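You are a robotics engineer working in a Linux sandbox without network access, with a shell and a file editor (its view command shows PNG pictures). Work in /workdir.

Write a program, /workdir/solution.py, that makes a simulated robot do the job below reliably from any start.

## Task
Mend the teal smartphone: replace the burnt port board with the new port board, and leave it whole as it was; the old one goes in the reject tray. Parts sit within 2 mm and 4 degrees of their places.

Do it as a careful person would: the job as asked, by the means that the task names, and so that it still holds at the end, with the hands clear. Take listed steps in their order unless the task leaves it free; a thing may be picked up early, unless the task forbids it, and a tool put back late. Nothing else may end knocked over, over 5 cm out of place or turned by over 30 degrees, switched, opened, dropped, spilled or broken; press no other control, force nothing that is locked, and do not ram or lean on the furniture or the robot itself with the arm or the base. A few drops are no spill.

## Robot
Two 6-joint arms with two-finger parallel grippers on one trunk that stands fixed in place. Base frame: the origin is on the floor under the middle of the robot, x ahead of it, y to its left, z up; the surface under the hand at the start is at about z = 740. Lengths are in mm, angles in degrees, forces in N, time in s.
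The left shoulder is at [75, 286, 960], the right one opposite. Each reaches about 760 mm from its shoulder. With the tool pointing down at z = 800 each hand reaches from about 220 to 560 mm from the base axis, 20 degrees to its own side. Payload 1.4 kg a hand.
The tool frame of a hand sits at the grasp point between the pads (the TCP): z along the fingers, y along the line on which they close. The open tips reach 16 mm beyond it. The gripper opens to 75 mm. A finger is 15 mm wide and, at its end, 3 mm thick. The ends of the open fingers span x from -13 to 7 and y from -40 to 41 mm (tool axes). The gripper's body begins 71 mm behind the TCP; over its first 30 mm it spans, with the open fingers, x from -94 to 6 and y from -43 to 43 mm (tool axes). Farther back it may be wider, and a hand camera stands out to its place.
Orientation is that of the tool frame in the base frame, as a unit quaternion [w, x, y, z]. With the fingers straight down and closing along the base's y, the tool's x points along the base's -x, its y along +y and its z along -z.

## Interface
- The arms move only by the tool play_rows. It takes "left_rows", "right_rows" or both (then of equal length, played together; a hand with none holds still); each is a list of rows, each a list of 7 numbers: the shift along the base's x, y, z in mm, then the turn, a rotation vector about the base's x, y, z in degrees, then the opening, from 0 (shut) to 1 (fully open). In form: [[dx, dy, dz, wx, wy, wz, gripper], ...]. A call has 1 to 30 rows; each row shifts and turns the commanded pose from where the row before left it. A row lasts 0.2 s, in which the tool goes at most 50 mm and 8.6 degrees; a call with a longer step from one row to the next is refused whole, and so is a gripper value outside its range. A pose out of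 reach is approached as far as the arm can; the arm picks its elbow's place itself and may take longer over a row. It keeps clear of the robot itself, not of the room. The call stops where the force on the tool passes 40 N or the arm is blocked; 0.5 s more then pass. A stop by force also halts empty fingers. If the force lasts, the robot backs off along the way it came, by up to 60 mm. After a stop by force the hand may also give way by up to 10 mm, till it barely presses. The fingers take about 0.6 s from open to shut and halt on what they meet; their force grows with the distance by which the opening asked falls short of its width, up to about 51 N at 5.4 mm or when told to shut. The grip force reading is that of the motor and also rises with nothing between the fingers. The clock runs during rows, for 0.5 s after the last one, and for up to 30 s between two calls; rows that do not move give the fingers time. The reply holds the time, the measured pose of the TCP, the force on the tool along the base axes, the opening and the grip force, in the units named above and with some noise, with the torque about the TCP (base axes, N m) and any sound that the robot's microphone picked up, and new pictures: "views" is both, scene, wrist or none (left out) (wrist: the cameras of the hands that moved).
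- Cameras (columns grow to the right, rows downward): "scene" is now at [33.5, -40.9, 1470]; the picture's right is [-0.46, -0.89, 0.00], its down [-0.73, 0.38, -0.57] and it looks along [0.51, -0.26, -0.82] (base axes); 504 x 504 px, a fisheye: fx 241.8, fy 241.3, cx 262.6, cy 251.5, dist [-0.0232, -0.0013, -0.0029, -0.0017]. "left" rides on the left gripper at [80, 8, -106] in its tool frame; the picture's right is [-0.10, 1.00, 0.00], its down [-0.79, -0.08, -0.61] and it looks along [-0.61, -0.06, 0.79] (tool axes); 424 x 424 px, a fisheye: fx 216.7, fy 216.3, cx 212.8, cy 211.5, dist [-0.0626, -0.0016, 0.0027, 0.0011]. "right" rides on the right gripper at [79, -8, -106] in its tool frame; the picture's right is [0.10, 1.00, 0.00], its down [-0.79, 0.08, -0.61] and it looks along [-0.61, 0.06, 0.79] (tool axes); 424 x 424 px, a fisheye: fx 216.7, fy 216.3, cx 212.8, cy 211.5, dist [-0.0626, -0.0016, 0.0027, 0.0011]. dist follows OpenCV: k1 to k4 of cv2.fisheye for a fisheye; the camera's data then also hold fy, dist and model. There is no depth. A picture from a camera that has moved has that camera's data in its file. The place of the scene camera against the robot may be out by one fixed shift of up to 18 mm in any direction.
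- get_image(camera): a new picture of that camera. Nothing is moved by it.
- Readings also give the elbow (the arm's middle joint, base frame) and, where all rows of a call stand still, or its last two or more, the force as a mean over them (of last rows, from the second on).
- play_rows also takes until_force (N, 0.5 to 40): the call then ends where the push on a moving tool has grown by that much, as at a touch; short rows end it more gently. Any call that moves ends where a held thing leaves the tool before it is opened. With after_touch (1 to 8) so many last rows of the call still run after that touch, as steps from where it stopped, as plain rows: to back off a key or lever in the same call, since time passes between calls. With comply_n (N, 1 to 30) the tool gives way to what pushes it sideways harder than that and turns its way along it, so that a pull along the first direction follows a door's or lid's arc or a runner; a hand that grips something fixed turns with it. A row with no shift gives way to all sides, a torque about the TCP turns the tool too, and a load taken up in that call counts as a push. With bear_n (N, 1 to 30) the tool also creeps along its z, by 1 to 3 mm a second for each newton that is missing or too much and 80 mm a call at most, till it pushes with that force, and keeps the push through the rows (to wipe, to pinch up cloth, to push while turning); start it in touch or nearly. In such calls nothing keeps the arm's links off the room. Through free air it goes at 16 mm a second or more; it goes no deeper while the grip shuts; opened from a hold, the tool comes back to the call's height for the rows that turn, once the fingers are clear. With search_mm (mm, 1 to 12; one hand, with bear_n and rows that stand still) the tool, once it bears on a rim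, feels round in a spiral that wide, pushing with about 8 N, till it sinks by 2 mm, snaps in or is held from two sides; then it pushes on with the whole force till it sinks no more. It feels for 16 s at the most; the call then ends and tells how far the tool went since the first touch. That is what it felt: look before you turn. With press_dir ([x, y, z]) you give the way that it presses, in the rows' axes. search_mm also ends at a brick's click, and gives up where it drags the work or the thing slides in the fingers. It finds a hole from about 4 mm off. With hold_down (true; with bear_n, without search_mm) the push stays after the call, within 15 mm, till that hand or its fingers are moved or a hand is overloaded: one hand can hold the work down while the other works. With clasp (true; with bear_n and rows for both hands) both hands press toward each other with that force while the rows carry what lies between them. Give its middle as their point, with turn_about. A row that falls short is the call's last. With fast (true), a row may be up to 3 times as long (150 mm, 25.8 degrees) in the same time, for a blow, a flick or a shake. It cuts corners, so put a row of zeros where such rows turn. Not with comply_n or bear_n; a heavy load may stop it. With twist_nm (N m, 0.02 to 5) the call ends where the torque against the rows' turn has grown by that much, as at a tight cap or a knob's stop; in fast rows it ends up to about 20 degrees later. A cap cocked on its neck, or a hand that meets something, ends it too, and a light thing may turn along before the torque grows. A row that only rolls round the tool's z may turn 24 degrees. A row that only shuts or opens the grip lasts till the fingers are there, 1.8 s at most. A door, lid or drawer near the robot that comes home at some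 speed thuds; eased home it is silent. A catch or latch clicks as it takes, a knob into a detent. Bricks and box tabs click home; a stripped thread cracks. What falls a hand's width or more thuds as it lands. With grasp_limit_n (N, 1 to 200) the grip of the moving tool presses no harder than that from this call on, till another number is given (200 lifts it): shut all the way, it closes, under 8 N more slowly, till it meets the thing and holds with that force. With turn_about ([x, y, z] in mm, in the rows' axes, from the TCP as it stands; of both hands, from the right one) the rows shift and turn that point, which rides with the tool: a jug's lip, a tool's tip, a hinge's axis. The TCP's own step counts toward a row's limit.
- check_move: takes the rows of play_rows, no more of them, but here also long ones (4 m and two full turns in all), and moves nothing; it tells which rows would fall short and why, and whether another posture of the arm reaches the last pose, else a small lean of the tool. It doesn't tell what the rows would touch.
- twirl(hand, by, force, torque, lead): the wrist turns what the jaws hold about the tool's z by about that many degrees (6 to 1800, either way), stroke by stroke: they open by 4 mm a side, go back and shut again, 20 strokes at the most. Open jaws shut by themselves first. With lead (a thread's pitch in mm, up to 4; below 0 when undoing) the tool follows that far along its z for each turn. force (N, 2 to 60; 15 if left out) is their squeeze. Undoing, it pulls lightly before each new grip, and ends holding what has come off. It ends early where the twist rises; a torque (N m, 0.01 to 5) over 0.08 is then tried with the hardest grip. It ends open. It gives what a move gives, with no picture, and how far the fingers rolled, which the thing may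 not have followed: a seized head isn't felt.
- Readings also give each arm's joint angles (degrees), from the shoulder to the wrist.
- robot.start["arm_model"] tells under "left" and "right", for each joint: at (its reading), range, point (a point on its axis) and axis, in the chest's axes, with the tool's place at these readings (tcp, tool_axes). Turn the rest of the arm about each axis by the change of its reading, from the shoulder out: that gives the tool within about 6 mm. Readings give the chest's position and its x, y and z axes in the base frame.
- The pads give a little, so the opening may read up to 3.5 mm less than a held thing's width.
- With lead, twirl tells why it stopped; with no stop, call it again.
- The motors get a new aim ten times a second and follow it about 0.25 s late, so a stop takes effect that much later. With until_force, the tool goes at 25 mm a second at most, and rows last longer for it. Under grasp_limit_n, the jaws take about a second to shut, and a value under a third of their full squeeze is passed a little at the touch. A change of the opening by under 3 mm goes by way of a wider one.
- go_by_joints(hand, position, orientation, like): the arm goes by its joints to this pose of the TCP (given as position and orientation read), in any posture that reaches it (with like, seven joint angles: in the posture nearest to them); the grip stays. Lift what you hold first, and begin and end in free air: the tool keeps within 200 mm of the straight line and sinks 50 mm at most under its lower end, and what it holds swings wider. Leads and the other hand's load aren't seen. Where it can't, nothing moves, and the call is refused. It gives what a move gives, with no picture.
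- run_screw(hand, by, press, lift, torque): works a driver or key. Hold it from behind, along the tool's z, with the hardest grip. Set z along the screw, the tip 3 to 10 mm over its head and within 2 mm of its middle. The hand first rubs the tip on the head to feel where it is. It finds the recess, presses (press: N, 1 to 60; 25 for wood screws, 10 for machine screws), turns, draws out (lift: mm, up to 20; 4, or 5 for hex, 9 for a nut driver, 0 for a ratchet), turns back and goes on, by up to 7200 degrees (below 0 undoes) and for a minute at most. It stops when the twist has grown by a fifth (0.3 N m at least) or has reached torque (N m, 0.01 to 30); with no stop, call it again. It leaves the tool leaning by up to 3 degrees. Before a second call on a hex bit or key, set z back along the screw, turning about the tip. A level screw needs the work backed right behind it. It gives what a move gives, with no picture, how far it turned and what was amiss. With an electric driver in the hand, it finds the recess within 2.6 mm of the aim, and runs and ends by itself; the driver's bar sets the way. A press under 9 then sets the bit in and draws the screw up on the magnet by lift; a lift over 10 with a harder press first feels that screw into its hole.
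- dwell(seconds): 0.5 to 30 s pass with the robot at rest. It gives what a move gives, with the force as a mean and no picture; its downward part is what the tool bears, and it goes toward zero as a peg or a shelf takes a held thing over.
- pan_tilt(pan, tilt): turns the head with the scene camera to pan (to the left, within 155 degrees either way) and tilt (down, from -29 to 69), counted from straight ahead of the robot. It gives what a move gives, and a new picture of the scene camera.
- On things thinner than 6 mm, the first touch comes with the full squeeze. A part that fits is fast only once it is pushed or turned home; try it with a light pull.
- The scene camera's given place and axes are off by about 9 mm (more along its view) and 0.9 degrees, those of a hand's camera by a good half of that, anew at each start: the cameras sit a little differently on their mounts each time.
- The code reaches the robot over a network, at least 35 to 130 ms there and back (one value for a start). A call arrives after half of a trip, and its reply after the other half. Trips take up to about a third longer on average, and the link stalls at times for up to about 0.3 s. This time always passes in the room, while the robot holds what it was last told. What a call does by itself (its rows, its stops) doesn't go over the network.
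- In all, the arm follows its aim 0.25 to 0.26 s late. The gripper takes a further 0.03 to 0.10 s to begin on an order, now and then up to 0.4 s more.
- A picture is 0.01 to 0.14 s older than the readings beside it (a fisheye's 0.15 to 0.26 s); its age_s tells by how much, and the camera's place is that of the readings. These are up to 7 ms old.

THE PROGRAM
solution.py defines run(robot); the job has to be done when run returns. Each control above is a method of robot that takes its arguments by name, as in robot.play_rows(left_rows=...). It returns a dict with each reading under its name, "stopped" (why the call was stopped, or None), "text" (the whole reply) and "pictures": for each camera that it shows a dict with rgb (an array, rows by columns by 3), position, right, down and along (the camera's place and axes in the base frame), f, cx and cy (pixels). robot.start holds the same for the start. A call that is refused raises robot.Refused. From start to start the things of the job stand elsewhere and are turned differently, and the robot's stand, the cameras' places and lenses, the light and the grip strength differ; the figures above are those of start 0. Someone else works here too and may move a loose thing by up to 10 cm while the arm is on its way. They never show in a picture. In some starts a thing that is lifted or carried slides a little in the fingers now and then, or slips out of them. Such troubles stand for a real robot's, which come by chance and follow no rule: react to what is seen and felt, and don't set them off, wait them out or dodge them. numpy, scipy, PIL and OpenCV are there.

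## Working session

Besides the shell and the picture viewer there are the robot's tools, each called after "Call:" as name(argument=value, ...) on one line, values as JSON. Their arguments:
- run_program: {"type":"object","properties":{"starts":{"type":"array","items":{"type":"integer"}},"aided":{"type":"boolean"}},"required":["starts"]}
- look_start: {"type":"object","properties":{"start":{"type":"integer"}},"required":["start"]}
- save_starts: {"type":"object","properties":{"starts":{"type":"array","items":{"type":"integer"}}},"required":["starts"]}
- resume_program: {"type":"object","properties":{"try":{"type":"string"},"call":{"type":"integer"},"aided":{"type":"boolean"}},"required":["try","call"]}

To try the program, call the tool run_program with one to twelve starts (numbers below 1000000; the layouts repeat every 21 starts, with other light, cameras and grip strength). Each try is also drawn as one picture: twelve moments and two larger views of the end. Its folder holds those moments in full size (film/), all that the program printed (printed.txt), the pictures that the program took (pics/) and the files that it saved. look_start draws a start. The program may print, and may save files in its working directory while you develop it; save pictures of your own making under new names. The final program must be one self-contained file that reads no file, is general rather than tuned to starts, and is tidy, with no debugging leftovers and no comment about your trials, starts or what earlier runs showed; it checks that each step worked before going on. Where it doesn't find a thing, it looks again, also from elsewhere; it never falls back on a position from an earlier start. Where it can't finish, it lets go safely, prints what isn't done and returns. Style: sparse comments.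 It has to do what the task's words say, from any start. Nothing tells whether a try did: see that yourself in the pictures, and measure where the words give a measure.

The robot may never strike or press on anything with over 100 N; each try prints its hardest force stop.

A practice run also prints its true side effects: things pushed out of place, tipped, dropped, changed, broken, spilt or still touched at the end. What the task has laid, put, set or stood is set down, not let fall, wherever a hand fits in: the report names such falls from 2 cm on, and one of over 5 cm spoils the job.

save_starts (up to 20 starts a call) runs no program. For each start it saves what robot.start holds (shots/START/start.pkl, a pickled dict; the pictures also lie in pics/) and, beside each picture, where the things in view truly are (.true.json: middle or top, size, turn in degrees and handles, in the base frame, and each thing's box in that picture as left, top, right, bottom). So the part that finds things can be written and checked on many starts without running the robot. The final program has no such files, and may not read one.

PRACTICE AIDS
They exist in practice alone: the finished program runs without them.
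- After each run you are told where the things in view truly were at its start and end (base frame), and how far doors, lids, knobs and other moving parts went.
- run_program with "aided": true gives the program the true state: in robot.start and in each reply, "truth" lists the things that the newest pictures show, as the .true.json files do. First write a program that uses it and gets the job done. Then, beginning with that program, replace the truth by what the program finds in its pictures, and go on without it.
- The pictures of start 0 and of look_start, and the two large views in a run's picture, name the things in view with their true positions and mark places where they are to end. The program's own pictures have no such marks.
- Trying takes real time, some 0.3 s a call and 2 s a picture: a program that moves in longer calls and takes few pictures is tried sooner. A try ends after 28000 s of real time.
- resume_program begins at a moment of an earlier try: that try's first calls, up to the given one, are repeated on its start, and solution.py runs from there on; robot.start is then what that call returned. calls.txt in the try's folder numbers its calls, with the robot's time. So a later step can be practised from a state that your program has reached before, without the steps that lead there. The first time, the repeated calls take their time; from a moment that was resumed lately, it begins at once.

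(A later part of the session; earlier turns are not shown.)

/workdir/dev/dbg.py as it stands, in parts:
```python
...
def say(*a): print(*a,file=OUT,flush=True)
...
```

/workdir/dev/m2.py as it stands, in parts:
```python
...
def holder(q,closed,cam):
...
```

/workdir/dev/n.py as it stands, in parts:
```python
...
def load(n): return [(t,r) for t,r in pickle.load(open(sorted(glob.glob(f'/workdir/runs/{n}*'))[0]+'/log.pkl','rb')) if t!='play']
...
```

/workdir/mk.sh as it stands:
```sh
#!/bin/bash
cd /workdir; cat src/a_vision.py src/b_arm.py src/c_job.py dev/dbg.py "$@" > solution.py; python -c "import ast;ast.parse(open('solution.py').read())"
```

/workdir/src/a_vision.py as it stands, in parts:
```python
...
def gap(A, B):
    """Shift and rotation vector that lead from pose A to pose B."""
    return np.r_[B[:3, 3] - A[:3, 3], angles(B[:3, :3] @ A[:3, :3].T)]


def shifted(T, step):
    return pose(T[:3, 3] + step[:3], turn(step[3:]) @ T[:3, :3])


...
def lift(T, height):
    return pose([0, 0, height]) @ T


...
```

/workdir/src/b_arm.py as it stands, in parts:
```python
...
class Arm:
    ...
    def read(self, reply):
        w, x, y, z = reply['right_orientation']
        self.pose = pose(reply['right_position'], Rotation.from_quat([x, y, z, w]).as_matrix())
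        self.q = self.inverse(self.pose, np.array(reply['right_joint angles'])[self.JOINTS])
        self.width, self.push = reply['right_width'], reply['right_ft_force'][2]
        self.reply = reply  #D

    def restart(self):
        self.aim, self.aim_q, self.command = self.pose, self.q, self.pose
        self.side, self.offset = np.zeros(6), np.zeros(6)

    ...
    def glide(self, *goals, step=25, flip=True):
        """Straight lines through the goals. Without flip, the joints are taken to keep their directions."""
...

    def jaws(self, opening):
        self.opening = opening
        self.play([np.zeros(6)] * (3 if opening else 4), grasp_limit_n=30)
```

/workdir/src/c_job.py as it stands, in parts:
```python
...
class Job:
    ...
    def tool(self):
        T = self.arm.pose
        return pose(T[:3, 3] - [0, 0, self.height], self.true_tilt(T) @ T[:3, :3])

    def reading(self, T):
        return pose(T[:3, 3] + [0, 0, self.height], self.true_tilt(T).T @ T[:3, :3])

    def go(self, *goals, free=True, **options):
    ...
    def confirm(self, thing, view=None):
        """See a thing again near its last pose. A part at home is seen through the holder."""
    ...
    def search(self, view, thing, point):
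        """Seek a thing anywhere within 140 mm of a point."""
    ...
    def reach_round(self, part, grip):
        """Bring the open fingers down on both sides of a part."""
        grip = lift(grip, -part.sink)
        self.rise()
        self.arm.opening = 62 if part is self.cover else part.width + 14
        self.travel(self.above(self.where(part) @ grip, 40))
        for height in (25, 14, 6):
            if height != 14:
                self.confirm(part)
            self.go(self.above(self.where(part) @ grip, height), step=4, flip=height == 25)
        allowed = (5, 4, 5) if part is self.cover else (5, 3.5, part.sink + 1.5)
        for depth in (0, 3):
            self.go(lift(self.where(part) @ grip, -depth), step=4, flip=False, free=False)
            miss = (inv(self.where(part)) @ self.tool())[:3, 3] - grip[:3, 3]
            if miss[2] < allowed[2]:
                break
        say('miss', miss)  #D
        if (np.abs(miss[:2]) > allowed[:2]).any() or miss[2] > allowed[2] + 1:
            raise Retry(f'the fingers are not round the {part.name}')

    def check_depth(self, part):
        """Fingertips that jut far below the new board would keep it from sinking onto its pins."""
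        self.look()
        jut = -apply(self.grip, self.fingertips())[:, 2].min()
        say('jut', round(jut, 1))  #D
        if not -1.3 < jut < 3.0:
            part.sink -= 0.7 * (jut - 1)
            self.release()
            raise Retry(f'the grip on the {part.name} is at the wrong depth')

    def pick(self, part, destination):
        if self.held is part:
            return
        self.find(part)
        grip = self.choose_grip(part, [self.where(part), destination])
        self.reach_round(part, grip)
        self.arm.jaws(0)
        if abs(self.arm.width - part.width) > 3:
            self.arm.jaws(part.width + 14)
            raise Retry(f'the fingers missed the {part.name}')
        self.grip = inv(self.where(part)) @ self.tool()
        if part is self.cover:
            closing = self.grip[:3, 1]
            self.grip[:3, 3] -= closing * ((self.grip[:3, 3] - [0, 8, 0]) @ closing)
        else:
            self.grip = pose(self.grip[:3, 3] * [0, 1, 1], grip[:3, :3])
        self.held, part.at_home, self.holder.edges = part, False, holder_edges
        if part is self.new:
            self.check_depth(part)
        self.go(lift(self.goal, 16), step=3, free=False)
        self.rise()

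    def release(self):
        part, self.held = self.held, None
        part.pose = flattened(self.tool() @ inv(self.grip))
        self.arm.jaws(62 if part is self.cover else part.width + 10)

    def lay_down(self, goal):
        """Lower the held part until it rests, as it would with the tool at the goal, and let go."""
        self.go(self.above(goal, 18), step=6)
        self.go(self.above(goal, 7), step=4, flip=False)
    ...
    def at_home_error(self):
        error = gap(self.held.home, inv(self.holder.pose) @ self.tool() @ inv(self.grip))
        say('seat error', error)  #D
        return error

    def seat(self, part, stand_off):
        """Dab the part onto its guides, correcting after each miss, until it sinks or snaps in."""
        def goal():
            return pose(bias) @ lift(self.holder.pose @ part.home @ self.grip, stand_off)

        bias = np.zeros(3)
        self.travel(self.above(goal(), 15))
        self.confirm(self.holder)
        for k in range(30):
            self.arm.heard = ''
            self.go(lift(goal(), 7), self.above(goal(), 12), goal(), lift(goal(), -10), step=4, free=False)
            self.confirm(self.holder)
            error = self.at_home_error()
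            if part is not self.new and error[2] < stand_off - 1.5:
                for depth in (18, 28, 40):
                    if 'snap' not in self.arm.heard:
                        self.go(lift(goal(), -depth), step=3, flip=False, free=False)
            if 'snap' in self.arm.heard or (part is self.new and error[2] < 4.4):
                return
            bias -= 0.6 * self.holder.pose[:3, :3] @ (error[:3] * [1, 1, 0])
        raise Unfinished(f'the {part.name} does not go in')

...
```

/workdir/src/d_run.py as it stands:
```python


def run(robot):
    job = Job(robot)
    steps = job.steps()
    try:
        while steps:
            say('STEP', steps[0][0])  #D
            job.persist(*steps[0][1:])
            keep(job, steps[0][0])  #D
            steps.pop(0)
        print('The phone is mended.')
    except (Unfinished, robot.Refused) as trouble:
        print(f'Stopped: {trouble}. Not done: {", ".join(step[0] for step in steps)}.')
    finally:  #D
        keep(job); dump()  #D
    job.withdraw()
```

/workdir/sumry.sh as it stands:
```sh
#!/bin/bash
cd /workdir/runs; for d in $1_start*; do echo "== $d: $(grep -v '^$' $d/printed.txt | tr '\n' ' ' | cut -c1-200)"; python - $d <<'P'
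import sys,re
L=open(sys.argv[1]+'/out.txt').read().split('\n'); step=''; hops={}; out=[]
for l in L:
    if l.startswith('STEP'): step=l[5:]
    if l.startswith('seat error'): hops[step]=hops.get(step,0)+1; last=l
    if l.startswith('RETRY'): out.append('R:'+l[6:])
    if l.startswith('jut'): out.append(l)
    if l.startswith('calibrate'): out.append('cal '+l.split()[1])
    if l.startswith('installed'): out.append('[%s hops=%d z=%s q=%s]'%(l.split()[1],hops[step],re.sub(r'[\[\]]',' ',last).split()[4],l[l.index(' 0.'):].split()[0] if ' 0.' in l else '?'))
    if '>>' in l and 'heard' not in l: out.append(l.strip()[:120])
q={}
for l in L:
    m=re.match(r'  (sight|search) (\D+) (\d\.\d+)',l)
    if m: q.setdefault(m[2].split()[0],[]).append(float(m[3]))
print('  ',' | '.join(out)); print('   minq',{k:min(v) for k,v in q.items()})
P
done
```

```bash
cd /workdir && for s in 33 34; do echo "=== $s"; awk '/STEP fit the new/,/KEEP new board held/' runs/023_start$s/out.txt | grep -v '^look\|easiest' | cut -c1-130; done; for s in 27 28 23 22; do echo "=== $s"; awk '/KEEP new board held/,/KEEP fit the new/' runs/023_start$s/out.txt | grep 'seat error\|installed\|held new' | cut -c1-130; done
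```

```text
=== 33
STEP fit the new board
go [424.  56. 102.] [-2.   2.3  2.5  0.1 -0.2 -0. ] 0.4 56.4 107.5
  search new board 0.96 [385.7  52.6   8.8] 0.9
go [396.  43.  65.] [-1.7  0.6  0.5  0.2 -0.1  0.1] 1.2 60.4 109.6
  sight new board 0.95 [-2.6  1.  -0.6 -0.9 -0.4  0.2] [383.1  53.6   8.1]
go [390.  48.  49.] [ 1.   2.7  2.9  0.6 -0.3 -0.1] 1.4 60.4 111.5
go [387.  50.  38.] [ 0.4 -0.7 -1.1  0.   0.1  0.1] 1.2 60.4 112.9
  sight new board 0.94 [-0.2  0.2  0.3 -1.3  0.5 -0. ] [382.9  53.7   8.5]
go [384.  52.  31.] [ 0.6  0.4  1.9  0.1 -0.   0.1] 1.4 60.4 114.5
go [383.  54.  25.] [ 0.1 -1.4 -1.1  0.   0.1  0.1] 1.3 60.4 115.7
miss [ 0.1 -1.4 -1.1]
  held new board 0.96 0.94 [-0.1 -0.4  0.6 -0.1  0.  -0. ]
jut 4.3
RETRY the grip on the new board is at the wrong depth
go [383.  54.  55.] [-1.8 -1.9 -4.7 -0.6  0.2  0. ] -2.0 55.5 121.5
go [392.  44.  68.] [ 0.2 -1.3 -0.9 -0.3  0.1  0. ] -2.2 59.5 122.7
  sight new board 0.93 [ 2.  -1.8 -0.3 -1.3 -0.4  0.4] [383.9  51.5   8.8]
go [390.  45.  52.] [ 1.3  1.8  3.5  0.1 -0.3  0.1] 0.9 59.5 124.5
go [388.  48.  41.] [ 0.2 -0.1  0.9  0.1 -0.3  0.4] 1.8 59.5 125.9
  sight new board 0.91 [-2.2  1.6 -0.3 -1.  -0.4 -0.1] [381.8  53.1   8.4]
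go [383.  52.  33.] [ 1.   1.5  1.7  0.3 -0.5  0.7] 1.1 59.5 127.4
go [382.  53.  27.] [ 0.6 -1.  -0.5  0.3 -0.3  0.4] 2.1 59.5 128.7
go [382.  53.  24.] [-0.1 -1.5 -0.6  0.2 -0.3  0.4] 1.0 59.5 129.8
miss [-0.1 -1.5 -3.6]
  held new board 0.86 0.91 [-0.1 -0.2  1.1 -0.1 -0.   0. ]
jut 5.9
RETRY the grip on the new board is at the wrong depth
go [382.  53.  55.] [-0.4 -2.6 -4.7 -0.5  0.2  0.2] -1.2 55.5 135.3
go [390.  43.  71.] [ 0.9  0.1 -0.5 -0.2  0.  -0.8] -1.5 59.6 136.6
  sight new board 0.95 [ 2.7 -1.7 -1.  -1.1 -0.2  0.5] [382.5  51.1   8.4]
go [389.  45.  55.] [ 0.   0.3  1.8  0.1 -0.  -0.2] 0.8 59.6 138.5
go [386.  48.  44.] [ 1.6  0.   1.5  0.2 -0.2  0.1] 1.1 59.6 139.9
  sight new board 0.94 [-2.6  1.8 -0.  -0.9  0.4  0.6] [379.9  52.9   8.4]
go [381.  51.  36.] [-1.1 -0.5 -2.9  0.2  0.   0.4] 0.9 59.6 141.5
go [380.  53.  30.] [-0.1  0.3  0.2  0.2 -0.1  0.6] 0.2 59.6 142.7
go [380.  53.  27.] [ 0.7  1.3  1.8  0.5 -0.3  0.6] 2.4 59.6 143.7
miss [ 0.8  1.3 -1.2]
RETRY the fingers are not round the new board
go [380.  53.  55.] [-1.1  0.2 -0.4 -0.2  0.4  0.7] -2.0 59.6 145.5
go [390.  43.  70.] [ 0.2  2.6  6.4  0.8 -0.3 -0.4] 0.0 59.6 146.8
  sight new board 0.96 [ 2.4 -2.6 -0.4 -0.6 -0.1 -1.1] [382.3  50.2   8. ]
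go [389.  44.  55.] [-0.3  0.2 -2.2  0.1  0.1 -0.4] 0.7 59.6 148.5
go [386.  47.  44.] [ 1.4 -1.2 -0.5  0.1 -0.1 -0.4] 1.5 59.6 149.9
  sight new board 0.94 [-1.8  2.1  0.1 -0.9 -0.   1. ] [380.5  52.3   8.1]
go [382.  51.  36.] [ 0.2 -0.8  0.5 -0.   0.2 -0.9] 0.6 59.6 151.5
go [380.  52.  30.] [-0.1 -0.9 -1.3 -0.   0.2 -0.6] 0.9 59.6 152.7
go [380.  52.  27.] [-0.9 -1.6 -2.4 -0.3  0.3 -0.6] 1.3 59.6 153.7
miss [-0.9 -1.6 -5.4]
  held new board 0.92 0.89 [-0.1  0.5  1.1 -0.  -0.   0.1]
jut 0.9
go [380.  52.  43.] [-1.4 -0.9 -2.1 -0.3  0.2 -0.2] -2.3 45.5 157.9
go [380.  52.  55.] [-2.1 -1.5 -3.4 -0.6  0.2 -0.3] -2.2 45.5 159.3
KEEP new board held 159.3
=== 34
STEP fit the new board
go [377.  28. 101.] [-2.5  2.3 -0.3 -0.6 -0.1 -0.2] -1.0 56.4 105.1
  search new board 0.96 [334.4  -1.8  11.1] -0.3
go [345. -11.  67.] [-0.3  2.2  0.2 -0.2 -0.5 -0.1] -1.3 60.4 107.0
  sight new board 0.91 [ 2.5 -0.3 -2.3 -0.5  0.8 -0.1] [336.8  -2.1   8.8]
go [343.  -8.  50.] [-1.4 -0.4  0.2 -0.  -0.1  0. ] 0.9 60.4 108.9
go [340.  -5.  39.] [ 0.8 -1.2 -0.1 -0.  -0.1 -0.1] 1.1 60.4 110.3
  sight new board 0.9 [-2.5  1.6  0.5 -0.6  0.9  0.7] [334.4  -0.5   9.3]
go [336.  -2.  31.] [ 0.1 -0.4 -0.4 -0.2  0.  -0.2] 1.0 60.4 111.8
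go [334.  -0.  25.] [ 0.2  1.2  0.7 -0.1 -0.  -0.2] 1.0 60.4 113.0
miss [0.2 1.2 0.7]
  held new board 0.9 0.87 [-0.1 -0.6  1.3 -0.1 -0.   0.1]
jut 3.0
RETRY the grip on the new board is at the wrong depth
go [334.  -0.  55.] [-2.  -0.6 -2.2 -0.2  0.2 -0.1] -2.8 56.5 118.5
go [343. -10.  68.] [ 1.1 -0.7  1.1 -0.   0.  -0.2] -1.5 60.5 119.8
  sight new board 0.95 [ 2.2 -1.7 -1.3 -0.3  0.1  0.1] [334.7  -2.8   9.3]
go [341.  -9.  52.] [0.9 1.6 1.1 0.1 0.  0.1] 1.8 60.5 121.7
go [338.  -6.  41.] [ 0.3 -1.  -1.8 -0.1  0.1  0.4] 1.9 60.5 123.1
  sight new board 0.93 [-2.2  2.  -0.6 -0.6  0.4 -0.1] [332.5  -0.7   8.7]
go [334.  -2.  32.] [ 0.8 -0.   1.3 -0.   0.   0.5] 1.6 60.5 124.6
go [333.  -1.  26.] [ 0.5  0.6  0.1  0.4 -0.2  0.2] 2.0 60.5 125.8
go [333.  -1.  23.] [-0.3  0.4  0.6  0.4 -0.2  0.2] 0.6 60.5 126.8
miss [-0.3  0.4 -2.4]
  held new board 0.9 0.9 [-0.1 -0.5  1.9 -0.1 -0.   0.1]
jut 4.5
RETRY the grip on the new board is at the wrong depth
go [333.  -1.  55.] [-2.3  0.4 -1.9  0.2  0.1  0.2] -1.7 56.5 132.3
go [341. -11.  70.] [-0.1 -0.2  1.3  0.2 -0.1 -0.5] -1.7 59.5 133.5
  sight new board 0.96 [ 2.1 -1.4 -1.8 -0.6  0.6 -0.2] [332.5  -2.6   8.8]
go [339.  -9.  54.] [1.4 2.1 0.6 0.1 0.  0.1] 1.4 59.5 135.4
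go [336.  -6.  43.] [-0.3 -0.5  0.1  0.2  0.   0.4] 1.1 59.5 136.8
  sight new board 0.9 [-2.1  1.6  0.6 -0.9 -0.2  0.3] [330.5  -1.    9.4]
go [332.  -2.  35.] [ 0.5 -0.6 -0.2  0.2  0.2 -0.1] 0.8 59.5 138.3
go [330.  -1.  29.] [ 0.3 -0.1 -1.   0.1  0.1 -0.1] 0.6 59.5 139.5
go [330.  -1.  26.] [-0.2  0.  -0.7  0.1  0.1 -0.1] 2.4 59.5 140.5
miss [-0.2  0.  -3.7]
  held new board 0.85 0.9 [-0.1 -0.7  1.2 -0.  -0.   0.1]
jut 2.8
go [330.  -1.  42.] [-1.3 -0.1 -0.9  0.1  0.1 -0.1] -2.8 45.5 144.6
go [330.  -1.  55.] [-1.9 -0.5 -1.5  0.   0.2 -0.1] -1.4 45.5 146.0
KEEP new board held 146.0
=== 27
  held new board 0.83 0.81 [-0.  -1.1  0.9  0.   0.1 -0.2]
  held new board 0.81 0.88 [-0.  -0.2  0.3  0.   0.  -0.1]
seat error [ 1.4 -2.4  5.4  0.1 -0.2 -0.3]
  held new board 0.93 0.9 [-0.1  0.3 -0.3  0.   0.1 -0.2]
seat error [-1.7  2.6  5.1  0.1  0.1 -0.4]
  held new board 0.92 0.91 [ 0.   0.2 -0.2  0.1  0.1 -0.2]
seat error [-1.   3.1  4.8  0.3  0.4 -0.1]
  held new board 0.9 0.88 [-0.  -0.6  0.8  0.1  0.  -0.1]
seat error [-0.5 -0.1  4.3  0.5 -0.2  0.1]
installed new board 0.79 [-0.1 -0.3  0.1  0.1  0.   2. ]
=== 28
  held new board 0.94 0.92 [ 0.1 -1.   1.2  0.1  0.  -0. ]
  held new board 0.91 0.96 [-0.   0.1  0.   0.1 -0.1  0.1]
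seat error [ 2.7 -0.4  5.8  0.3 -0.3 -0.1]
  held new board 0.94 0.94 [ 0.  -0.1  0.1  0.   0.  -0. ]
seat error [ 0.4  2.1  5.9  0.4 -0.3  0.1]
  held new board 0.95 0.94 [-0.   0.1 -0.1  0.   0.   0. ]
seat error [-0.3  2.   5.7  0.4 -0.6  0.2]
  held new board 0.84 0.9 [ 0.   0.1 -0.1  0.  -0.1  0.1]
seat error [ 0.1 -0.3  4.3  0.2 -0.1  0.3]
installed new board 0.83 [ 0.1 -0.3 -0.1  0.   0.   0.7]
=== 23
  held new board 0.81 0.82 [ 0.2 -1.8  1.3  0.   0.  -0. ]
  held new board 0.9 0.86 [-0.  -0.1 -2.   0.1  0.1 -0.1]
seat error [ 1.5 -0.9  6.2  0.1  0.  -0.1]
  held new board 0.87 0.88 [-0.   0.5 -0.5  0.   0.1 -0.1]
seat error [-0.5  3.8  5.9  0.5 -0.3  0. ]
  held new board 0.86 0.86 [-0.  -0.1  0.   0.   0.1 -0.1]
seat error [ 0.5  0.8  5.9  0.5 -0.2  0.4]
  held new board 0.85 0.85 [ 0.   0.1 -0.1  0.   0.  -0. ]
seat error [-0.1  1.   5.8  0.5 -0.1  0.4]
  held new board 0.86 0.86 [-0.   0.1 -0.1  0.   0.  -0. ]
seat error [-0.5  1.   5.8  0.7 -0.4  0.4]
  held new board 0.88 0.88 [ 0.  -0.1  0.1  0.   0.  -0. ]
seat error [ 0.1  0.5  5.6  0.7 -0.5  0.6]
  held new board 0.88 0.87 [-0.   0.4 -0.2  0.1  0.  -0. ]
seat error [-0.1 -0.1  4.   0.4 -0.1  0.5]
installed new board 0.75 [ 0.  -0.5 -0.   0.1 -0.1  1. ]
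=== 22
  held new board 0.75 0.81 [ 0.1 -0.7  0.5 -0.   0.1 -0.1]
  held new board 0.86 0.84 [ 0.1 -1.   0.3  0.1  0.2 -0.1]
seat error [ 2.7 -2.2  5.   0.1 -0.2 -0.1]
  held new board 0.88 0.84 [-0.  -0.  -0.1  0.   0.2 -0.1]
seat error [-0.5  3.3  5.   0.3 -0.4 -0. ]
  held new board 0.86 0.83 [ 0.  -0.1  0.1  0.   0.1 -0.1]
seat error [-0.4  2.1  5.   0.2 -0.1  0.4]
  held new board 0.86 0.85 [-0.   0.1  0.2  0.1  0.1 -0. ]
seat error [-0.1  0.3  3.   0.2 -0.1  0.2]
installed new board 0.59 [ 0.2 -1.   0.   0.1 -0.   0.2]
```

```bash
cd /workdir && awk '/STEP refit the back/,/KEEP back cover held/' runs/023_start33/out.txt | cut -c1-130; awk '/STEP put the burnt/,/RETRY/' runs/023_start30/out.txt | cut -c1-130;  for s in 36 31; do echo == $s; awk '/STEP put the burnt/,/STEP fit the new/' runs/023_start$s/out.txt | cut -c1-150 | tail -12; done
```

```text
STEP refit the back cover
easiest 0.0 0.0
go [ 456. -319.   71.] [-2.3 -1.3  1.5 -0.2 -0.1 -0.1] -1.1 62.4 196.8
look 37
  sight back cover 0.13 [-1.3 17.7  0.8 -0.1  0.5  0.4] [ 454.6 -295.1    1.8]
RETRY the back cover is not where it was
easiest 15.0 15.0
go [ 446. -279.  101.] [-1.2  1.9 -2.2  0.1 -0.3  0. ] -1.1 62.4 198.6
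look 38
  search back cover 0.82 [ 399.8 -323.5    0.9] 1.3
easiest 0.0 0.0
go [ 399. -329.   71.] [ 1.  -1.   2.7 -0.  -0.4 -0.4] -0.9 62.4 203.0
look 39
  sight back cover 0.89 [-1.2 -1.2 -2.5 -0.8  0.1 -0.6] [ 398.6 -324.7   -1.6]
go [ 398. -325.   53.] [ 0.7  0.8 -0.9  0.  -0.2  0.3] 1.4 62.4 204.9
go [ 398. -322.   42.] [ 0.   0.4 -0.8  0.2 -0.2  0.3] 1.6 62.4 206.3
look 40
  sight back cover 0.89 [-0.1  2.3 -0.7 -0.5  0.2  0.3] [ 398.5 -322.4   -2.3]
go [ 398. -317.   34.] [ 0.3  0.2  0.2  0.2 -0.2  0. ] 1.3 62.4 207.9
go [ 398. -314.   28.] [-0.2  0.1 -0.7  0.2 -0.2  0. ] 1.7 62.4 209.1
miss [-0.2  0.1 -0.7]
go [ 398. -314.   44.] [-2.1  1.3 -0.8  0.2  0.1  0.2] -2.7 33.9 213.8
go [ 398. -314.   67.] [-1.3  1.2 -1.1  0.2 -0.1  0.2] -2.0 33.9 215.4
KEEP back cover held 215.4
STEP put the burnt board in the tray
easiest 35.0 35.0
go [371. 107. 102.] [-4.5  2.   3.1 -0.3 -0.  -0.4] -0.9 62.4 74.2
look 12
  search reject tray 1.0 [435.2 150.2   0.5] -1.2
easiest 0.0 0.0
go [410.  -4.  72.] [ 0.1  5.4 -2.2  0.7 -0.1 -0.2] 0.4 59.4 76.3
look 13
  sight phone 1.0 [ 1.6 -3.  -0.  -0.2  0.1 -0.3] [401.3 -59.8  -0. ]
go [408.  -3.  57.] [-1.2  0.4 -0.1  0.1 -0.   0.1] 0.7 59.4 78.0
go [406.   0.  46.] [-0.3 -2.6 -0.1  0.2  0.1  0.1] 1.6 59.4 79.4
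look 14
  sight phone 0.98 [-0.8  1.7 -0.   0.1  0.2  0.1] [400.6 -57.8  -0. ]
go [403.   4.  38.] [-0.1 -6.5  1.3 -0.7  0.4  0. ] 1.9 59.4 80.8
go [402.   6.  32.] [ 0.6 -6.1  6.6 -1.7  0.  -0.6] 3.7 59.4 82.0
go [402.   6.  29.] [ 0.6 -6.1  9.4 -1.7  0.  -0.4] 4.5 59.4 83.0
miss [ 0.7 -6.1  6.4]
RETRY the fingers are not round the burnt board
== 36
look 15
  held burnt board 0.75 0.78 [ 3.8  0.8 -0.9 -0.   0.  -0. ]
  sight reject tray 0.95 [-1.  -1.2  2.6  0.2 -1.4  0.4] [487.6  -2.9   2.6]
easiest 3.2 2.75
go [495. -10.  42.] [-0.1  1.2  1.8  0.1  0.1  0.1] 0.9 45.4 94.9
go [493.  -7.  31.] [ 1.6 -1.9  1.1  0.   0.1  0.1] 1.4 45.4 96.2
go [492.  -5.  20.] [ 1.  -2.1  2.7  0.   0.1  0.2] 4.0 45.4 97.8
go [492.  -5.  55.] [ 1.  -3.  -4.1 -0.2  0.1  0.2] -1.9 56.4 101.6
look 16
  sight burnt board 0.79 [ 0.1 -2.7  2.3 -0.9 -1.4  0.3] [493.5  -5.5   9. ]
KEEP put the burnt board in the tray 101.6
STEP fit the new board
== 31
  held burnt board 0.71 0.84 [ 0.2 -1.2  1.4 -3.9  0.6  0.3]
  sight reject tray 0.96 [-0.5  3.4 -0.2 -1.5  0.6  0.5] [434.7  -4.9   0.8]
easiest 0.0 0.0
go [438. -16.  39.] [ 1.4 -0.2  2.2  0.2 -0.1 -0.4] 2.1 45.4 89.0
go [436. -13.  28.] [ 2.7 -0.8  2.   0.3 -0.2 -0.4] 2.1 45.4 90.4
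go [434. -11.  17.] [ 1.4 -1.9  4.2  0.3 -0.2 -0.4] 3.2 45.4 91.7
go [434. -11.  55.] [-0.6 -2.8 -6.3 -0.2  0.1 -0.2] -1.8 56.4 95.2
go [434. -11.  55.] [-0.5  2.1  1.6  0.1 -0.2 -0.2] -2.1 56.4 96.2
look 16
  sight burnt board 0.82 [-0.5  0.3  2.1 -1.4  0.1 -0.5] [435.4 -12.9   6.9]
KEEP put the burnt board in the tray 96.2
STEP fit the new board
```

```bash
cd /workdir && python - <<'E'
exec(open('/workdir/dev/n.py').read())
import re
for d in sorted(glob.glob('runs/02[23]_start*')):
    L=open(d+'/out.txt').read().split('\n'); P=[r for t,r in pickle.load(open(d+'/log.pkl','rb')) if t=='pic']
    for i,l in enumerate(L):
        if l.startswith('jut'):
            j=max(k for k in range(i) if L[k].startswith('miss')); num=lambda s:[float(x) for x in re.findall(r'-?\d+\.?\d*',s)]
            g=num(L[j-1]); m=num(L[j]); k=int(L[j+1].split()[1]) if L[j+1].startswith('look') else None
            if k is None: continue
            h=num(L[j+2]); t=P[k]['tool']
            print(d[5:], 'move on closing',(t[:3,3]-np.add(g[:3],g[3:6])).round(1),'missz',m[2],'fit dz',h[4],l, 'lean',round(np.degrees(np.arccos(-t[2,2]))))
E
```

```text
022_start0 move on closing [-0.7 -0.1 -2.1] missz 1.3 fit dz 0.5 jut 1.1 lean 0
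022_start1 move on closing [-1.   0.  -2.7] missz 0.7 fit dz 1.1 jut 3.1 lean 22
022_start1 move on closing [-1.3 -0.7 -2.7] missz -2.2 fit dz 0.7 jut 4.4 lean 22
022_start1 move on closing [-0.6 -0.3 -3. ] missz -3.0 fit dz 0.1 jut 2.0 lean 22
022_start14 move on closing [-0.2  0.1  0.4] missz -0.8 fit dz 0.5 jut 1.5 lean 4
022_start3 move on closing [-0.1  0.3 -1.9] missz 0.4 fit dz 1.3 jut 2.8 lean 2
022_start4 move on closing [-0.3 -0.2 -0. ] missz -0.5 fit dz 0.0 jut 1.1 lean 12
022_start5 move on closing [ 1.6  1.8 -0.2] missz 0.7 fit dz 1.3 jut 1.2 lean 0
022_start6 move on closing [-0.8 -0.1 -2.3] missz 0.4 fit dz 0.1 jut 2.2 lean 12
022_start8 move on closing [-0.6 -0.2 -0.9] missz 0.4 fit dz -0.0 jut 0.5 lean 0
023_start21 move on closing [-0.1 -0.3  0.2] missz -1.3 fit dz 0.9 jut 2.3 lean 0
023_start22 move on closing [-0.3  0.6 -0.7] missz -1.7 fit dz -0.1 jut 1.9 lean 22
023_start23 move on closing [ 0.1 -0.1 -1.7] missz 0.1 fit dz -0.2 jut 1.8 lean 16
023_start25 move on closing [-0.5 -0.8 -1.6] missz -1.5 fit dz 1.0 jut 3.9 lean 12
023_start25 move on closing [ 0.2  0.8 -4.3] missz -0.4 fit dz 0.2 jut 2.9 lean 12
023_start27 move on closing [-1.6 -0.1 -4.3] missz 0.9 fit dz 1.1 jut 4.5 lean 12
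023_start27 move on closing [-0.4  0.  -0.8] missz -1.0 fit dz 0.8 jut 0.1 lean 12
023_start28 move on closing [-1.9  0.9 -3.5] missz -1.0 fit dz 0.8 jut 5.1 lean 0
023_start28 move on closing [-0.8  0.7 -1.4] missz -3.1 fit dz 0.1 jut 1.8 lean 0
023_start30 move on closing [-0.2 -1.3 -3.3] missz 0.8 fit dz 0.8 jut 3.5 lean 6
023_start30 move on closing [ 0.1  0.9 -1.4] missz -1.2 fit dz -0.0 jut 0.8 lean 4
023_start31 move on closing [ 0.   1.2 -1.7] missz -1.1 fit dz 0.7 jut 3.7 lean 0
023_start31 move on closing [-1.2  0.5 -1.5] missz -2.7 fit dz 1.0 jut 3.4 lean 0
023_start31 move on closing [ 0.6  0.3 -1.6] missz -3.2 fit dz 1.4 jut 2.7 lean 0
023_start32 move on closing [ 0.3  1.2 -0.5] missz -0.4 fit dz 0.6 jut 1.2 lean 14
023_start33 move on closing [-1.  -0.6 -2.8] missz -1.1 fit dz 0.6 jut 4.3 lean 2
023_start33 move on closing [-1.8 -1.4 -3.5] missz -3.6 fit dz 1.1 jut 5.9 lean 2
023_start33 move on closing [ 0.3  0.5 -0.2] missz -5.4 fit dz 1.1 jut 0.9 lean 0
023_start34 move on closing [-1.6 -1.1 -2.2] missz 0.7 fit dz 1.3 jut 3.0 lean 0
023_start34 move on closing [-2.1  0.2 -1.5] missz -2.4 fit dz 1.9 jut 4.5 lean 0
023_start34 move on closing [-0.5  0.4 -1.5] missz -3.7 fit dz 1.2 jut 2.8 lean 0
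023_start36 move on closing [ 0.   0.  -0.7] missz -0.9 fit dz 0.6 jut 2.3 lean 0
```

```bash
cd /workdir && python - <<'E'
p='src/b_arm.py'; s=open(p).read()
s=s.replace('''    def jaws(self, opening):''','''    def ease(self):
        """Take the lead off the joints, so that they do not creep on."""
        self.side = np.zeros(6)
        self.glide(self.aim)

    def jaws(self, opening):''')
open(p,'w').write(s)
p='src/c_job.py'; s=open(p).read()
s=s.replace("""        allowed = (5, 4, 5) if part is self.cover else (5, 3.5, part.sink + 1.5)
""","""        if norm(gap(self.goal, self.tool())[:2]) > 3.5:
            self.go(self.goal, flip=False)
        allowed = (5, 4, 5) if part is self.cover else (5, 3.5, max(part.sink, 0) + 2)
""")
s=s.replace("""        self.reach_round(part, grip)
        self.arm.jaws(0)
""","""        self.reach_round(part, grip)
        self.arm.ease()
        self.arm.jaws(0)
        say('crept', gap(self.goal, self.tool())[:3])  #D
""")
s=s.replace("if not -1.3 < jut < 3.0:","if not -1.3 < jut < 2.8:")
a=s.index("            if part is not self.new and error[2] < stand_off"); b=s.index("            bias -= 0.6")
s=s[:a]+'''            if part is self.new:
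                if error[2] < stand_off - 1.2 and norm(error[:2]) < 1.5:
                    self.go(lift(goal(), -19), step=3, flip=False, free=False)
                    self.confirm(self.holder)
                    if self.at_home_error()[2] < 4.2:
                        return
            elif error[2] < stand_off - 1.5:
                for depth in (18, 28, 40):
                    if 'snap' not in self.arm.heard:
                        self.go(lift(goal(), -depth), step=3, flip=False, free=False)
            if 'snap' in self.arm.heard:
                return
'''+s[b:]
open(p,'w').write(s)
E
cat > dev/inject.py <<'E'
# practice only: the test harness opens the jaws once to imitate a drop, or spoils a remembered place
import os,re
def _plan():
    m=re.search(r'start(\d+)',os.getcwd()); return PLAN.get(int(m[1]),[]) if m else []
_go=Job.go; _state=dict(n=0,part=None,todo=None)
def _igo(self,*goals,**kw):
    if _state['todo'] is None: _state['todo']=list(_plan()); say('PLAN',_state['todo'],os.getcwd())
    key=(self.held.name.split()[0],_state.get('step','')) if self.held else None
    if key!=_state['part']: _state.update(part=key,n=0)
    _state['n']+=1
    for t in _state['todo']:
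        name,step,n,frac=t
        if key and key[0]==name and key[1].startswith(step) and _state['n']==n:
            _state['todo'].remove(t)
            mid=shifted(self.goal,gap(self.goal,goals[0])*frac); self.arm.glide(self.reading(mid),step=kw.get('step',25))
            say('INJECT drop',t,(self.tool()@inv(self.grip))[:3,3], (inv(self.holder.pose)@self.tool()@inv(self.grip))[:3,3])
            self.arm.jaws(self.held.width+8); self.arm.jaws(0); self.arm.restart()
            goals=(mid,); break
    return _go(self,*goals,**kw)
Job.go=_igo
_persist=Job.persist
def _ipersist(self,step,*a):
    _state['step']=step.__name__; return _persist(self,step,*a)
Job.persist=_ipersist
E
./mk.sh src/d_run.py; ls runs/023_start33; head -3 runs/023_start33/calls.txt; grep -n "getcwd\|cwd" -r dev/*.py | head -3
```

```text
calls.txt
film
film.png
log.pkl
out.txt
pics
printed.txt
solution.py
1 2.6 s play_rows
2 2.7 s get_image
3 7.4 s play_rows
dev/d.py:2:_c=os.getcwd(); os.chdir('/workdir/tmp')
dev/inject.py:4:    m=re.search(r'start(\d+)',os.getcwd()); return PLAN.get(int(m[1]),[]) if m else []
dev/inject.py:7:    if _state['todo'] is None: _state['todo']=list(_plan()); say('PLAN',_state['todo'],os.getcwd())
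```

```bash
cd /workdir && cat > dev/plan.py <<'E'
PLAN={3:[('back','set_aside',2,0.7),('new','install',2,0.8)],
5:[('back','set_aside',3,0.5),('new','install',3,0.5)],
7:[('speaker','set_aside',1,0.9),('new','install',3,0.9)],
8:[('speaker','set_aside',3,0.3),('back','install',3,0.5)],
0:[('speaker','set_aside',3,0.5),('new','install',3,0.7)],
2:[('burnt','discard',1,0.9),('speaker','install',3,0.6)],
14:[('burnt','discard',3,0.3),('speaker','install',3,0.95)],
1:[('burnt','discard',3,0.6),('new','install',2,0.8)],
}
E
./mk.sh dev/plan.py dev/inject.py src/d_run.py; sed -i "s/if l.startswith('jut'): out.append(l)/if l.startswith(('jut','INJECT')): out.append(l)/" sumry.sh
```

```text
(no output)
```

Call:
run_program(starts=[3,5,7,8,0,2,14,1])

```text
start 3: the program ran to its end; ended at 270 s after 186 calls; force stops 0; side effects: none; picture: runs/024_start3/film.png
truly, at the start (base frame, mm): new port board middle [385.0, 50.0, 759.0], turned -90.0 degrees; back cover middle [455.0, -115.0, 782.0], turned -90.0 degrees; scrap top [490.0, 90.0, 752.0], turned -90.0 degrees; phone holder middle [455.0, -115.0, 761.0], turned -90.0 degrees; blue job board middle [435.0, -115.0, 772.0], turned -90.0 degrees; reject tray middle [490.0, 90.0, 759.0], turned -90.0 degrees; folded blue t-shirt middle [351.0, 399.0, 769.0], turned -179.0 degrees; folded blue t-shirt middle [355.0, 393.0, 749.0], turned 179.0 degrees; phone repair leaflet middle [718.0, -31.0, 873.0], turned -78.0 degrees
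truly, at the end (base frame, mm): new port board middle [455.0, -51.0, 769.0], turned -91.0 degrees; back cover middle [455.0, -115.0, 782.0], turned -90.0 degrees; burnt port board middle [505.0, 97.0, 754.0], turned -35.0 degrees; scrap top [490.0, 90.0, 752.0], turned -90.0 degrees; phone holder middle [455.0, -115.0, 761.0], turned -90.0 degrees; blue job board middle [435.0, -115.0, 772.0], turned -90.0 degrees; folded blue t-shirt middle [351.0, 399.0, 769.0], turned -179.0 degrees; reject tray middle [490.0, 90.0, 759.0], turned -90.0 degrees; folded blue t-shirt middle [355.0, 393.0, 749.0], turned 179.0 degrees; phone repair leaflet middle [718.0, -31.0, 873.0], turned -78.0 degrees; blue t-shirt middle [562.0, -545.0, 796.0], its own corners (two of the hem, then the upper outer ends) [[499.0, -605.0, 745.0], [547.0, -598.0, 745.0], [681.0, -550.0, 745.0], [562.0, -640.0, 745.0]], the middle of its top edge [629.0, -540.0, 815.0], 11% lying open
The phone is mended.

start 5: the program ran to its end; ended at 55 s after 37 calls; force stops 0; side effects: none; picture: runs/024_start5/film.png
truly, at the start (base frame, mm): new port board middle [335.0, 50.0, 759.0], turned -90.0 degrees; back cover middle [405.0, -115.0, 782.0], turned -90.0 degrees; scrap top [440.0, 90.0, 752.0], turned -90.0 degrees; phone holder middle [405.0, -115.0, 761.0], turned -90.0 degrees; blue job board middle [385.0, -115.0, 772.0], turned -90.0 degrees; reject tray middle [440.0, 90.0, 759.0], turned -90.0 degrees; folded blue t-shirt middle [301.0, 399.0, 769.0], turned -179.0 degrees; folded blue t-shirt middle [305.0, 393.0, 749.0], turned 179.0 degrees; blue t-shirt middle [512.0, -545.0, 796.0], its own corners (two of the hem, then the upper outer ends) [[449.0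, -605.0, 745.0], [497.0, -598.0, 745.0], [631.0, -550.0, 745.0], [512.0, -640.0, 745.0]], the middle of its top edge [579.0, -540.0, 815.0], 11% lying open; phone repair leaflet middle [691.0, -18.0, 873.0], turned -90.0 degrees; wash tub middle [521.0, -545.0, 762.0], turned 90.0 degrees
truly, at the end (base frame, mm): new port board middle [335.0, 50.0, 759.0], turned -90.0 degrees; speaker box middle [405.0, -52.0, 772.0], turned -90.0 degrees; back cover middle [402.0, -310.0, 762.0], turned -90.0 degrees; scrap top [440.0, 90.0, 752.0], turned -90.0 degrees; reject tray middle [440.0, 90.0, 759.0], turned -90.0 degrees; phone holder middle [405.0, -115.0, 761.0], turned -90.0 degrees; blue job board middle [385.0, -115.0, 772.0], turned -90.0 degrees; folded blue t-shirt middle [301.0, 399.0, 769.0], turned -179.0 degrees; folded blue t-shirt middle [305.0, 393.0, 749.0], turned 179.0 degrees; phone repair leaflet middle [691.0, -18.0, 873.0], turned -90.0 degrees; red t-shirt middle [600.0, 449.0, 788.0], its own corners (two of the hem, then the upper outer ends) [[714.0, 400.0, 746.0], [594.0, 406.0, 746.0], [616.0, 357.0, 746.0], [697.0, 487.0, 777.0]], the middle of its top edge [652.0, 464.0, 824.0], 12% lying open; wash tub middle [602.0, 458.0, 762.0], turned 90.0 degrees
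Stopped: there is no room on the mat for the back cover. Not done: take off the back cover, take out the speaker, put the burnt board in the tray, fit the new board, refit the speaker, refit the back cover.

start 7: the program ran to its end; ended at 300 s after 217 calls; force stops 0; side effects: none; picture: runs/024_start7/film.png
truly, at the start (base frame, mm): new port board middle [385.0, 0.0, 759.0], turned -90.0 degrees; back cover middle [455.0, -165.0, 782.0], turned -90.0 degrees; scrap top [476.0, 20.0, 752.0], turned -104.0 degrees; phone holder middle [455.0, -165.0, 761.0], turned -90.0 degrees; blue job board middle [435.0, -165.0, 772.0], turned -90.0 degrees; reject tray middle [476.0, 20.0, 759.0], turned -104.0 degrees; folded blue t-shirt middle [351.0, 349.0, 769.0], turned -179.0 degrees; folded blue t-shirt middle [355.0, 343.0, 749.0], turned 179.0 degrees; phone repair leaflet middle [710.0, -45.0, 873.0], turned -102.0 degrees
truly, at the end (base frame, mm): new port board middle [455.0, -101.0, 769.0], turned -90.0 degrees; back cover middle [455.0, -165.0, 782.0], turned -90.0 degrees; burnt port board middle [486.0, 19.0, 754.0], turned -35.0 degrees; scrap top [476.0, 19.0, 752.0], turned -104.0 degrees; phone holder middle [455.0, -165.0, 761.0], turned -90.0 degrees; blue job board middle [435.0, -165.0, 772.0], turned -90.0 degrees; reject tray middle [476.0, 19.0, 759.0], turned -104.0 degrees; folded blue t-shirt middle [351.0, 349.0, 769.0], turned -179.0 degrees; folded blue t-shirt middle [355.0, 343.0, 749.0], turned 179.0 degrees; phone repair leaflet middle [710.0, -45.0, 873.0], turned -102.0 degrees; red t-shirt middle [650.0, 399.0, 788.0], its own corners (two of the hem, then the upper outer ends) [[764.0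, 350.0, 746.0], [644.0, 356.0, 746.0], [666.0, 307.0, 746.0], [747.0, 437.0, 777.0]], the middle of its top edge [702.0, 414.0, 824.0], 12% lying open; blue t-shirt middle [562.0, -595.0, 796.0], its own corners (two of the hem, then the upper outer ends) [[499.0, -655.0, 745.0], [547.0, -648.0, 745.0], [681.0, -600.0, 745.0], [562.0, -690.0, 745.0]], the middle of its top edge [629.0, -590.0, 815.0], 11% lying open
The phone is mended.

start 8: the program ran to its end; ended at 261 s after 181 calls; force stops 0; side effects: none; picture: runs/024_start8/film.png
truly, at the start (base frame, mm): new port board middle [385.0, -50.0, 759.0], turned -90.0 degrees; back cover middle [455.0, -215.0, 782.0], turned -90.0 degrees; scrap top [490.0, -10.0, 752.0], turned -90.0 degrees; phone holder middle [455.0, -215.0, 761.0], turned -90.0 degrees; blue job board middle [435.0, -215.0, 772.0], turned -90.0 degrees; reject tray middle [490.0, -10.0, 759.0], turned -90.0 degrees; folded blue t-shirt middle [351.0, 299.0, 769.0], turned -179.0 degrees; folded blue t-shirt middle [355.0, 293.0, 749.0], turned 179.0 degrees
truly, at the end (base frame, mm): new port board middle [455.0, -151.0, 769.0], turned -91.0 degrees; back cover middle [455.0, -215.0, 782.0], turned -90.0 degrees; burnt port board middle [494.0, -15.0, 754.0], turned -47.0 degrees; scrap top [493.0, -8.0, 752.0], turned -90.0 degrees; phone holder middle [455.0, -215.0, 761.0], turned -90.0 degrees; blue job board middle [435.0, -215.0, 772.0], turned -90.0 degrees; folded blue t-shirt middle [351.0, 299.0, 769.0], turned -179.0 degrees; reject tray middle [493.0, -8.0, 759.0], turned -90.0 degrees; folded blue t-shirt middle [355.0, 293.0, 749.0], turned 179.0 degrees; phone repair leaflet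 middle [743.0, -120.0, 873.0], turned -100.0 degrees; red t-shirt middle [650.0, 349.0, 788.0], its own corners (two of the hem, then the upper outer ends) [[764.0, 300.0, 746.0], [644.0, 306.0, 746.0], [666.0, 257.0, 746.0], [747.0, 387.0, 777.0]], the middle of its top edge [702.0, 364.0, 824.0], 12% lying open
The phone is mended.

start 0: the program ran to its end; ended at 382 s after 270 calls; force stops 0; side effects: none; picture: runs/024_start0/film.png
truly, at the start (base frame, mm): new port board middle [435.0, 0.0, 759.0], turned -90.0 degrees; back cover middle [505.0, -165.0, 782.0], turned -90.0 degrees; scrap top [523.0, 48.0, 752.0], turned -80.0 degrees; phone holder middle [505.0, -165.0, 761.0], turned -90.0 degrees; blue job board middle [485.0, -165.0, 772.0], turned -90.0 degrees; reject tray middle [523.0, 48.0, 759.0], turned -80.0 degrees; folded blue t-shirt middle [401.0, 349.0, 769.0], turned -179.0 degrees; folded blue t-shirt middle [405.0, 343.0, 749.0], turned 179.0 degrees
truly, at the end (base frame, mm): new port board middle [506.0, -101.0, 769.0], turned -90.0 degrees; back cover middle [506.0, -165.0, 782.0], turned -90.0 degrees; burnt port board middle [538.0, 56.0, 754.0], turned -34.0 degrees; scrap top [523.0, 48.0, 752.0], turned -81.0 degrees; phone holder middle [506.0, -165.0, 761.0], turned -90.0 degrees; blue job board middle [485.0, -165.0, 772.0], turned -90.0 degrees; reject tray middle [523.0, 48.0, 759.0], turned -81.0 degrees; folded blue t-shirt middle [401.0, 349.0, 769.0], turned -179.0 degrees; folded blue t-shirt middle [405.0, 343.0, 749.0], turned 179.0 degrees; phone repair leaflet middle [775.0, -87.0, 873.0], turned -88.0 degrees
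The phone is mended.

start 2: the program ran to its end; ended at 306 s after 219 calls; force stops 0; side effects: none; picture: runs/024_start2/film.png
truly, at the start (base frame, mm): new port board middle [385.0, 100.0, 759.0], turned -90.0 degrees; back cover middle [455.0, -65.0, 782.0], turned -90.0 degrees; scrap top [490.0, 140.0, 752.0], turned -90.0 degrees; phone holder middle [455.0, -65.0, 761.0], turned -90.0 degrees; blue job board middle [435.0, -65.0, 772.0], turned -90.0 degrees; reject tray middle [490.0, 140.0, 759.0], turned -90.0 degrees; folded blue t-shirt middle [351.0, 449.0, 769.0], turned -179.0 degrees; folded blue t-shirt middle [355.0, 443.0, 749.0], turned 179.0 degrees; phone repair leaflet middle [710.0, -15.0, 873.0], turned -82.0 degrees
truly, at the end (base frame, mm): new port board middle [455.0, -1.0, 769.0], turned -91.0 degrees; speaker box middle [411.0, -118.0, 771.0], turned -80.0 degrees; back cover middle [457.0, -263.0, 762.0], turned -90.0 degrees; burnt port board middle [501.0, 158.0, 754.0], turned 2.0 degrees; scrap top [490.0, 140.0, 752.0], turned -90.0 degrees; phone holder middle [455.0, -64.0, 761.0], turned -90.0 degrees; blue job board middle [435.0, -65.0, 772.0], turned -90.0 degrees; folded blue t-shirt middle [351.0, 449.0, 769.0], turned -179.0 degrees; folded blue t-shirt middle [355.0, 443.0, 749.0], turned 179.0 degrees; reject tray middle [490.0, 140.0, 759.0], turned -90.0 degrees; phone repair leaflet middle [710.0, -15.0, 873.0], turned -82.0 degrees; blue t-shirt middle [562.0, -495.0, 796.0], its own corners (two of the hem, then the upper outer ends) [[499.0, -555.0, 745.0], [547.0, -548.0, 745.0], [681.0, -500.0, 745.0], [562.0, -590.0, 745.0]], the middle of its top edge [629.0, -490.0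, 815.0], 11% lying open; wash tub middle [571.0, -495.0, 762.0], turned 90.0 degrees
Stopped: the speaker is not where it was. Not done: refit the speaker, refit the back cover.

start 14: the program ran to its end; ended at 248 s after 176 calls; force stops 0; side effects: none; picture: runs/024_start14/film.png
truly, at the start (base frame, mm): new port board middle [335.0, 100.0, 759.0], turned -90.0 degrees; back cover middle [405.0, -65.0, 782.0], turned -90.0 degrees; scrap top [440.0, 140.0, 752.0], turned -90.0 degrees; phone holder middle [405.0, -65.0, 761.0], turned -90.0 degrees; blue job board middle [385.0, -65.0, 772.0], turned -90.0 degrees; reject tray middle [440.0, 140.0, 759.0], turned -90.0 degrees; folded blue t-shirt middle [301.0, 449.0, 769.0], turned -179.0 degrees; phone repair leaflet middle [669.0, 64.0, 873.0], turned -77.0 degrees; folded blue t-shirt middle [305.0, 443.0, 749.0], turned 179.0 degrees
truly, at the end (base frame, mm): new port board middle [405.0, -1.0, 769.0], turned -90.0 degrees; back cover middle [405.0, -65.0, 782.0], turned -90.0 degrees; burnt port board middle [452.0, 143.0, 754.0], turned 149.0 degrees; scrap top [440.0, 140.0, 752.0], turned -90.0 degrees; phone holder middle [405.0, -65.0, 761.0], turned -90.0 degrees; blue job board middle [385.0, -65.0, 772.0], turned -90.0 degrees; reject tray middle [440.0, 140.0, 759.0], turned -90.0 degrees; folded blue t-shirt middle [301.0, 449.0, 769.0], turned -179.0 degrees; folded blue t-shirt middle [305.0, 443.0, 749.0], turned 179.0 degrees; phone repair leaflet middle [669.0, 64.0, 873.0], turned -77.0 degrees; red t-shirt middle [600.0, 500.0, 788.0], its own corners (two of the hem, then the upper outer ends) [[714.0, 450.0, 746.0], [594.0, 457.0, 746.0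], [615.0, 408.0, 746.0], [697.0, 537.0, 777.0]], the middle of its top edge [652.0, 514.0, 824.0], 12% lying open; blue t-shirt middle [512.0, -495.0, 796.0], its own corners (two of the hem, then the upper outer ends) [[449.0, -554.0, 745.0], [497.0, -548.0, 745.0], [631.0, -499.0, 745.0], [513.0, -589.0, 745.0]], the middle of its top edge [579.0, -490.0, 815.0], 11% lying open
The phone is mended.

start 1: the program ran to its end; ended at 287 s after 212 calls; force stops 1, the hardest at 40 N; side effects: none; picture: runs/024_start1/film.png
truly, at the start (base frame, mm): new port board middle [435.0, 50.0, 759.0], turned -90.0 degrees; back cover middle [505.0, -115.0, 782.0], turned -90.0 degrees; scrap top [540.0, 90.0, 752.0], turned -90.0 degrees; blue job board middle [485.0, -115.0, 772.0], turned -90.0 degrees; phone holder middle [505.0, -115.0, 761.0], turned -90.0 degrees; reject tray middle [540.0, 90.0, 759.0], turned -90.0 degrees; folded blue t-shirt middle [401.0, 399.0, 769.0], turned -179.0 degrees; folded blue t-shirt middle [405.0, 393.0, 749.0], turned 179.0 degrees
truly, at the end (base frame, mm): new port board middle [505.0, -51.0, 769.0], turned -90.0 degrees; back cover middle [505.0, -115.0, 782.0], turned -90.0 degrees; burnt port board middle [560.0, 104.0, 754.0], turned -23.0 degrees; scrap top [540.0, 90.0, 752.0], turned -90.0 degrees; phone holder middle [505.0, -115.0, 761.0], turned -90.0 degrees; blue job board middle [485.0, -115.0, 772.0], turned -90.0 degrees; reject tray middle [540.0, 90.0, 759.0], turned -90.0 degrees; folded blue t-shirt middle [401.0, 399.0, 769.0], turned -179.0 degrees; folded blue t-shirt middle [405.0, 393.0, 749.0], turned 179.0 degrees; phone repair leaflet middle [797.0, -31.0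, 873.0], turned -105.0 degrees; blue t-shirt middle [612.0, -545.0, 796.0], its own corners (two of the hem, then the upper outer ends) [[549.0, -605.0, 745.0], [597.0, -598.0, 745.0], [731.0, -550.0, 745.0], [612.0, -640.0, 745.0]], the middle of its top edge [679.0, -540.0, 815.0], 11% lying open
The phone is mended.
```

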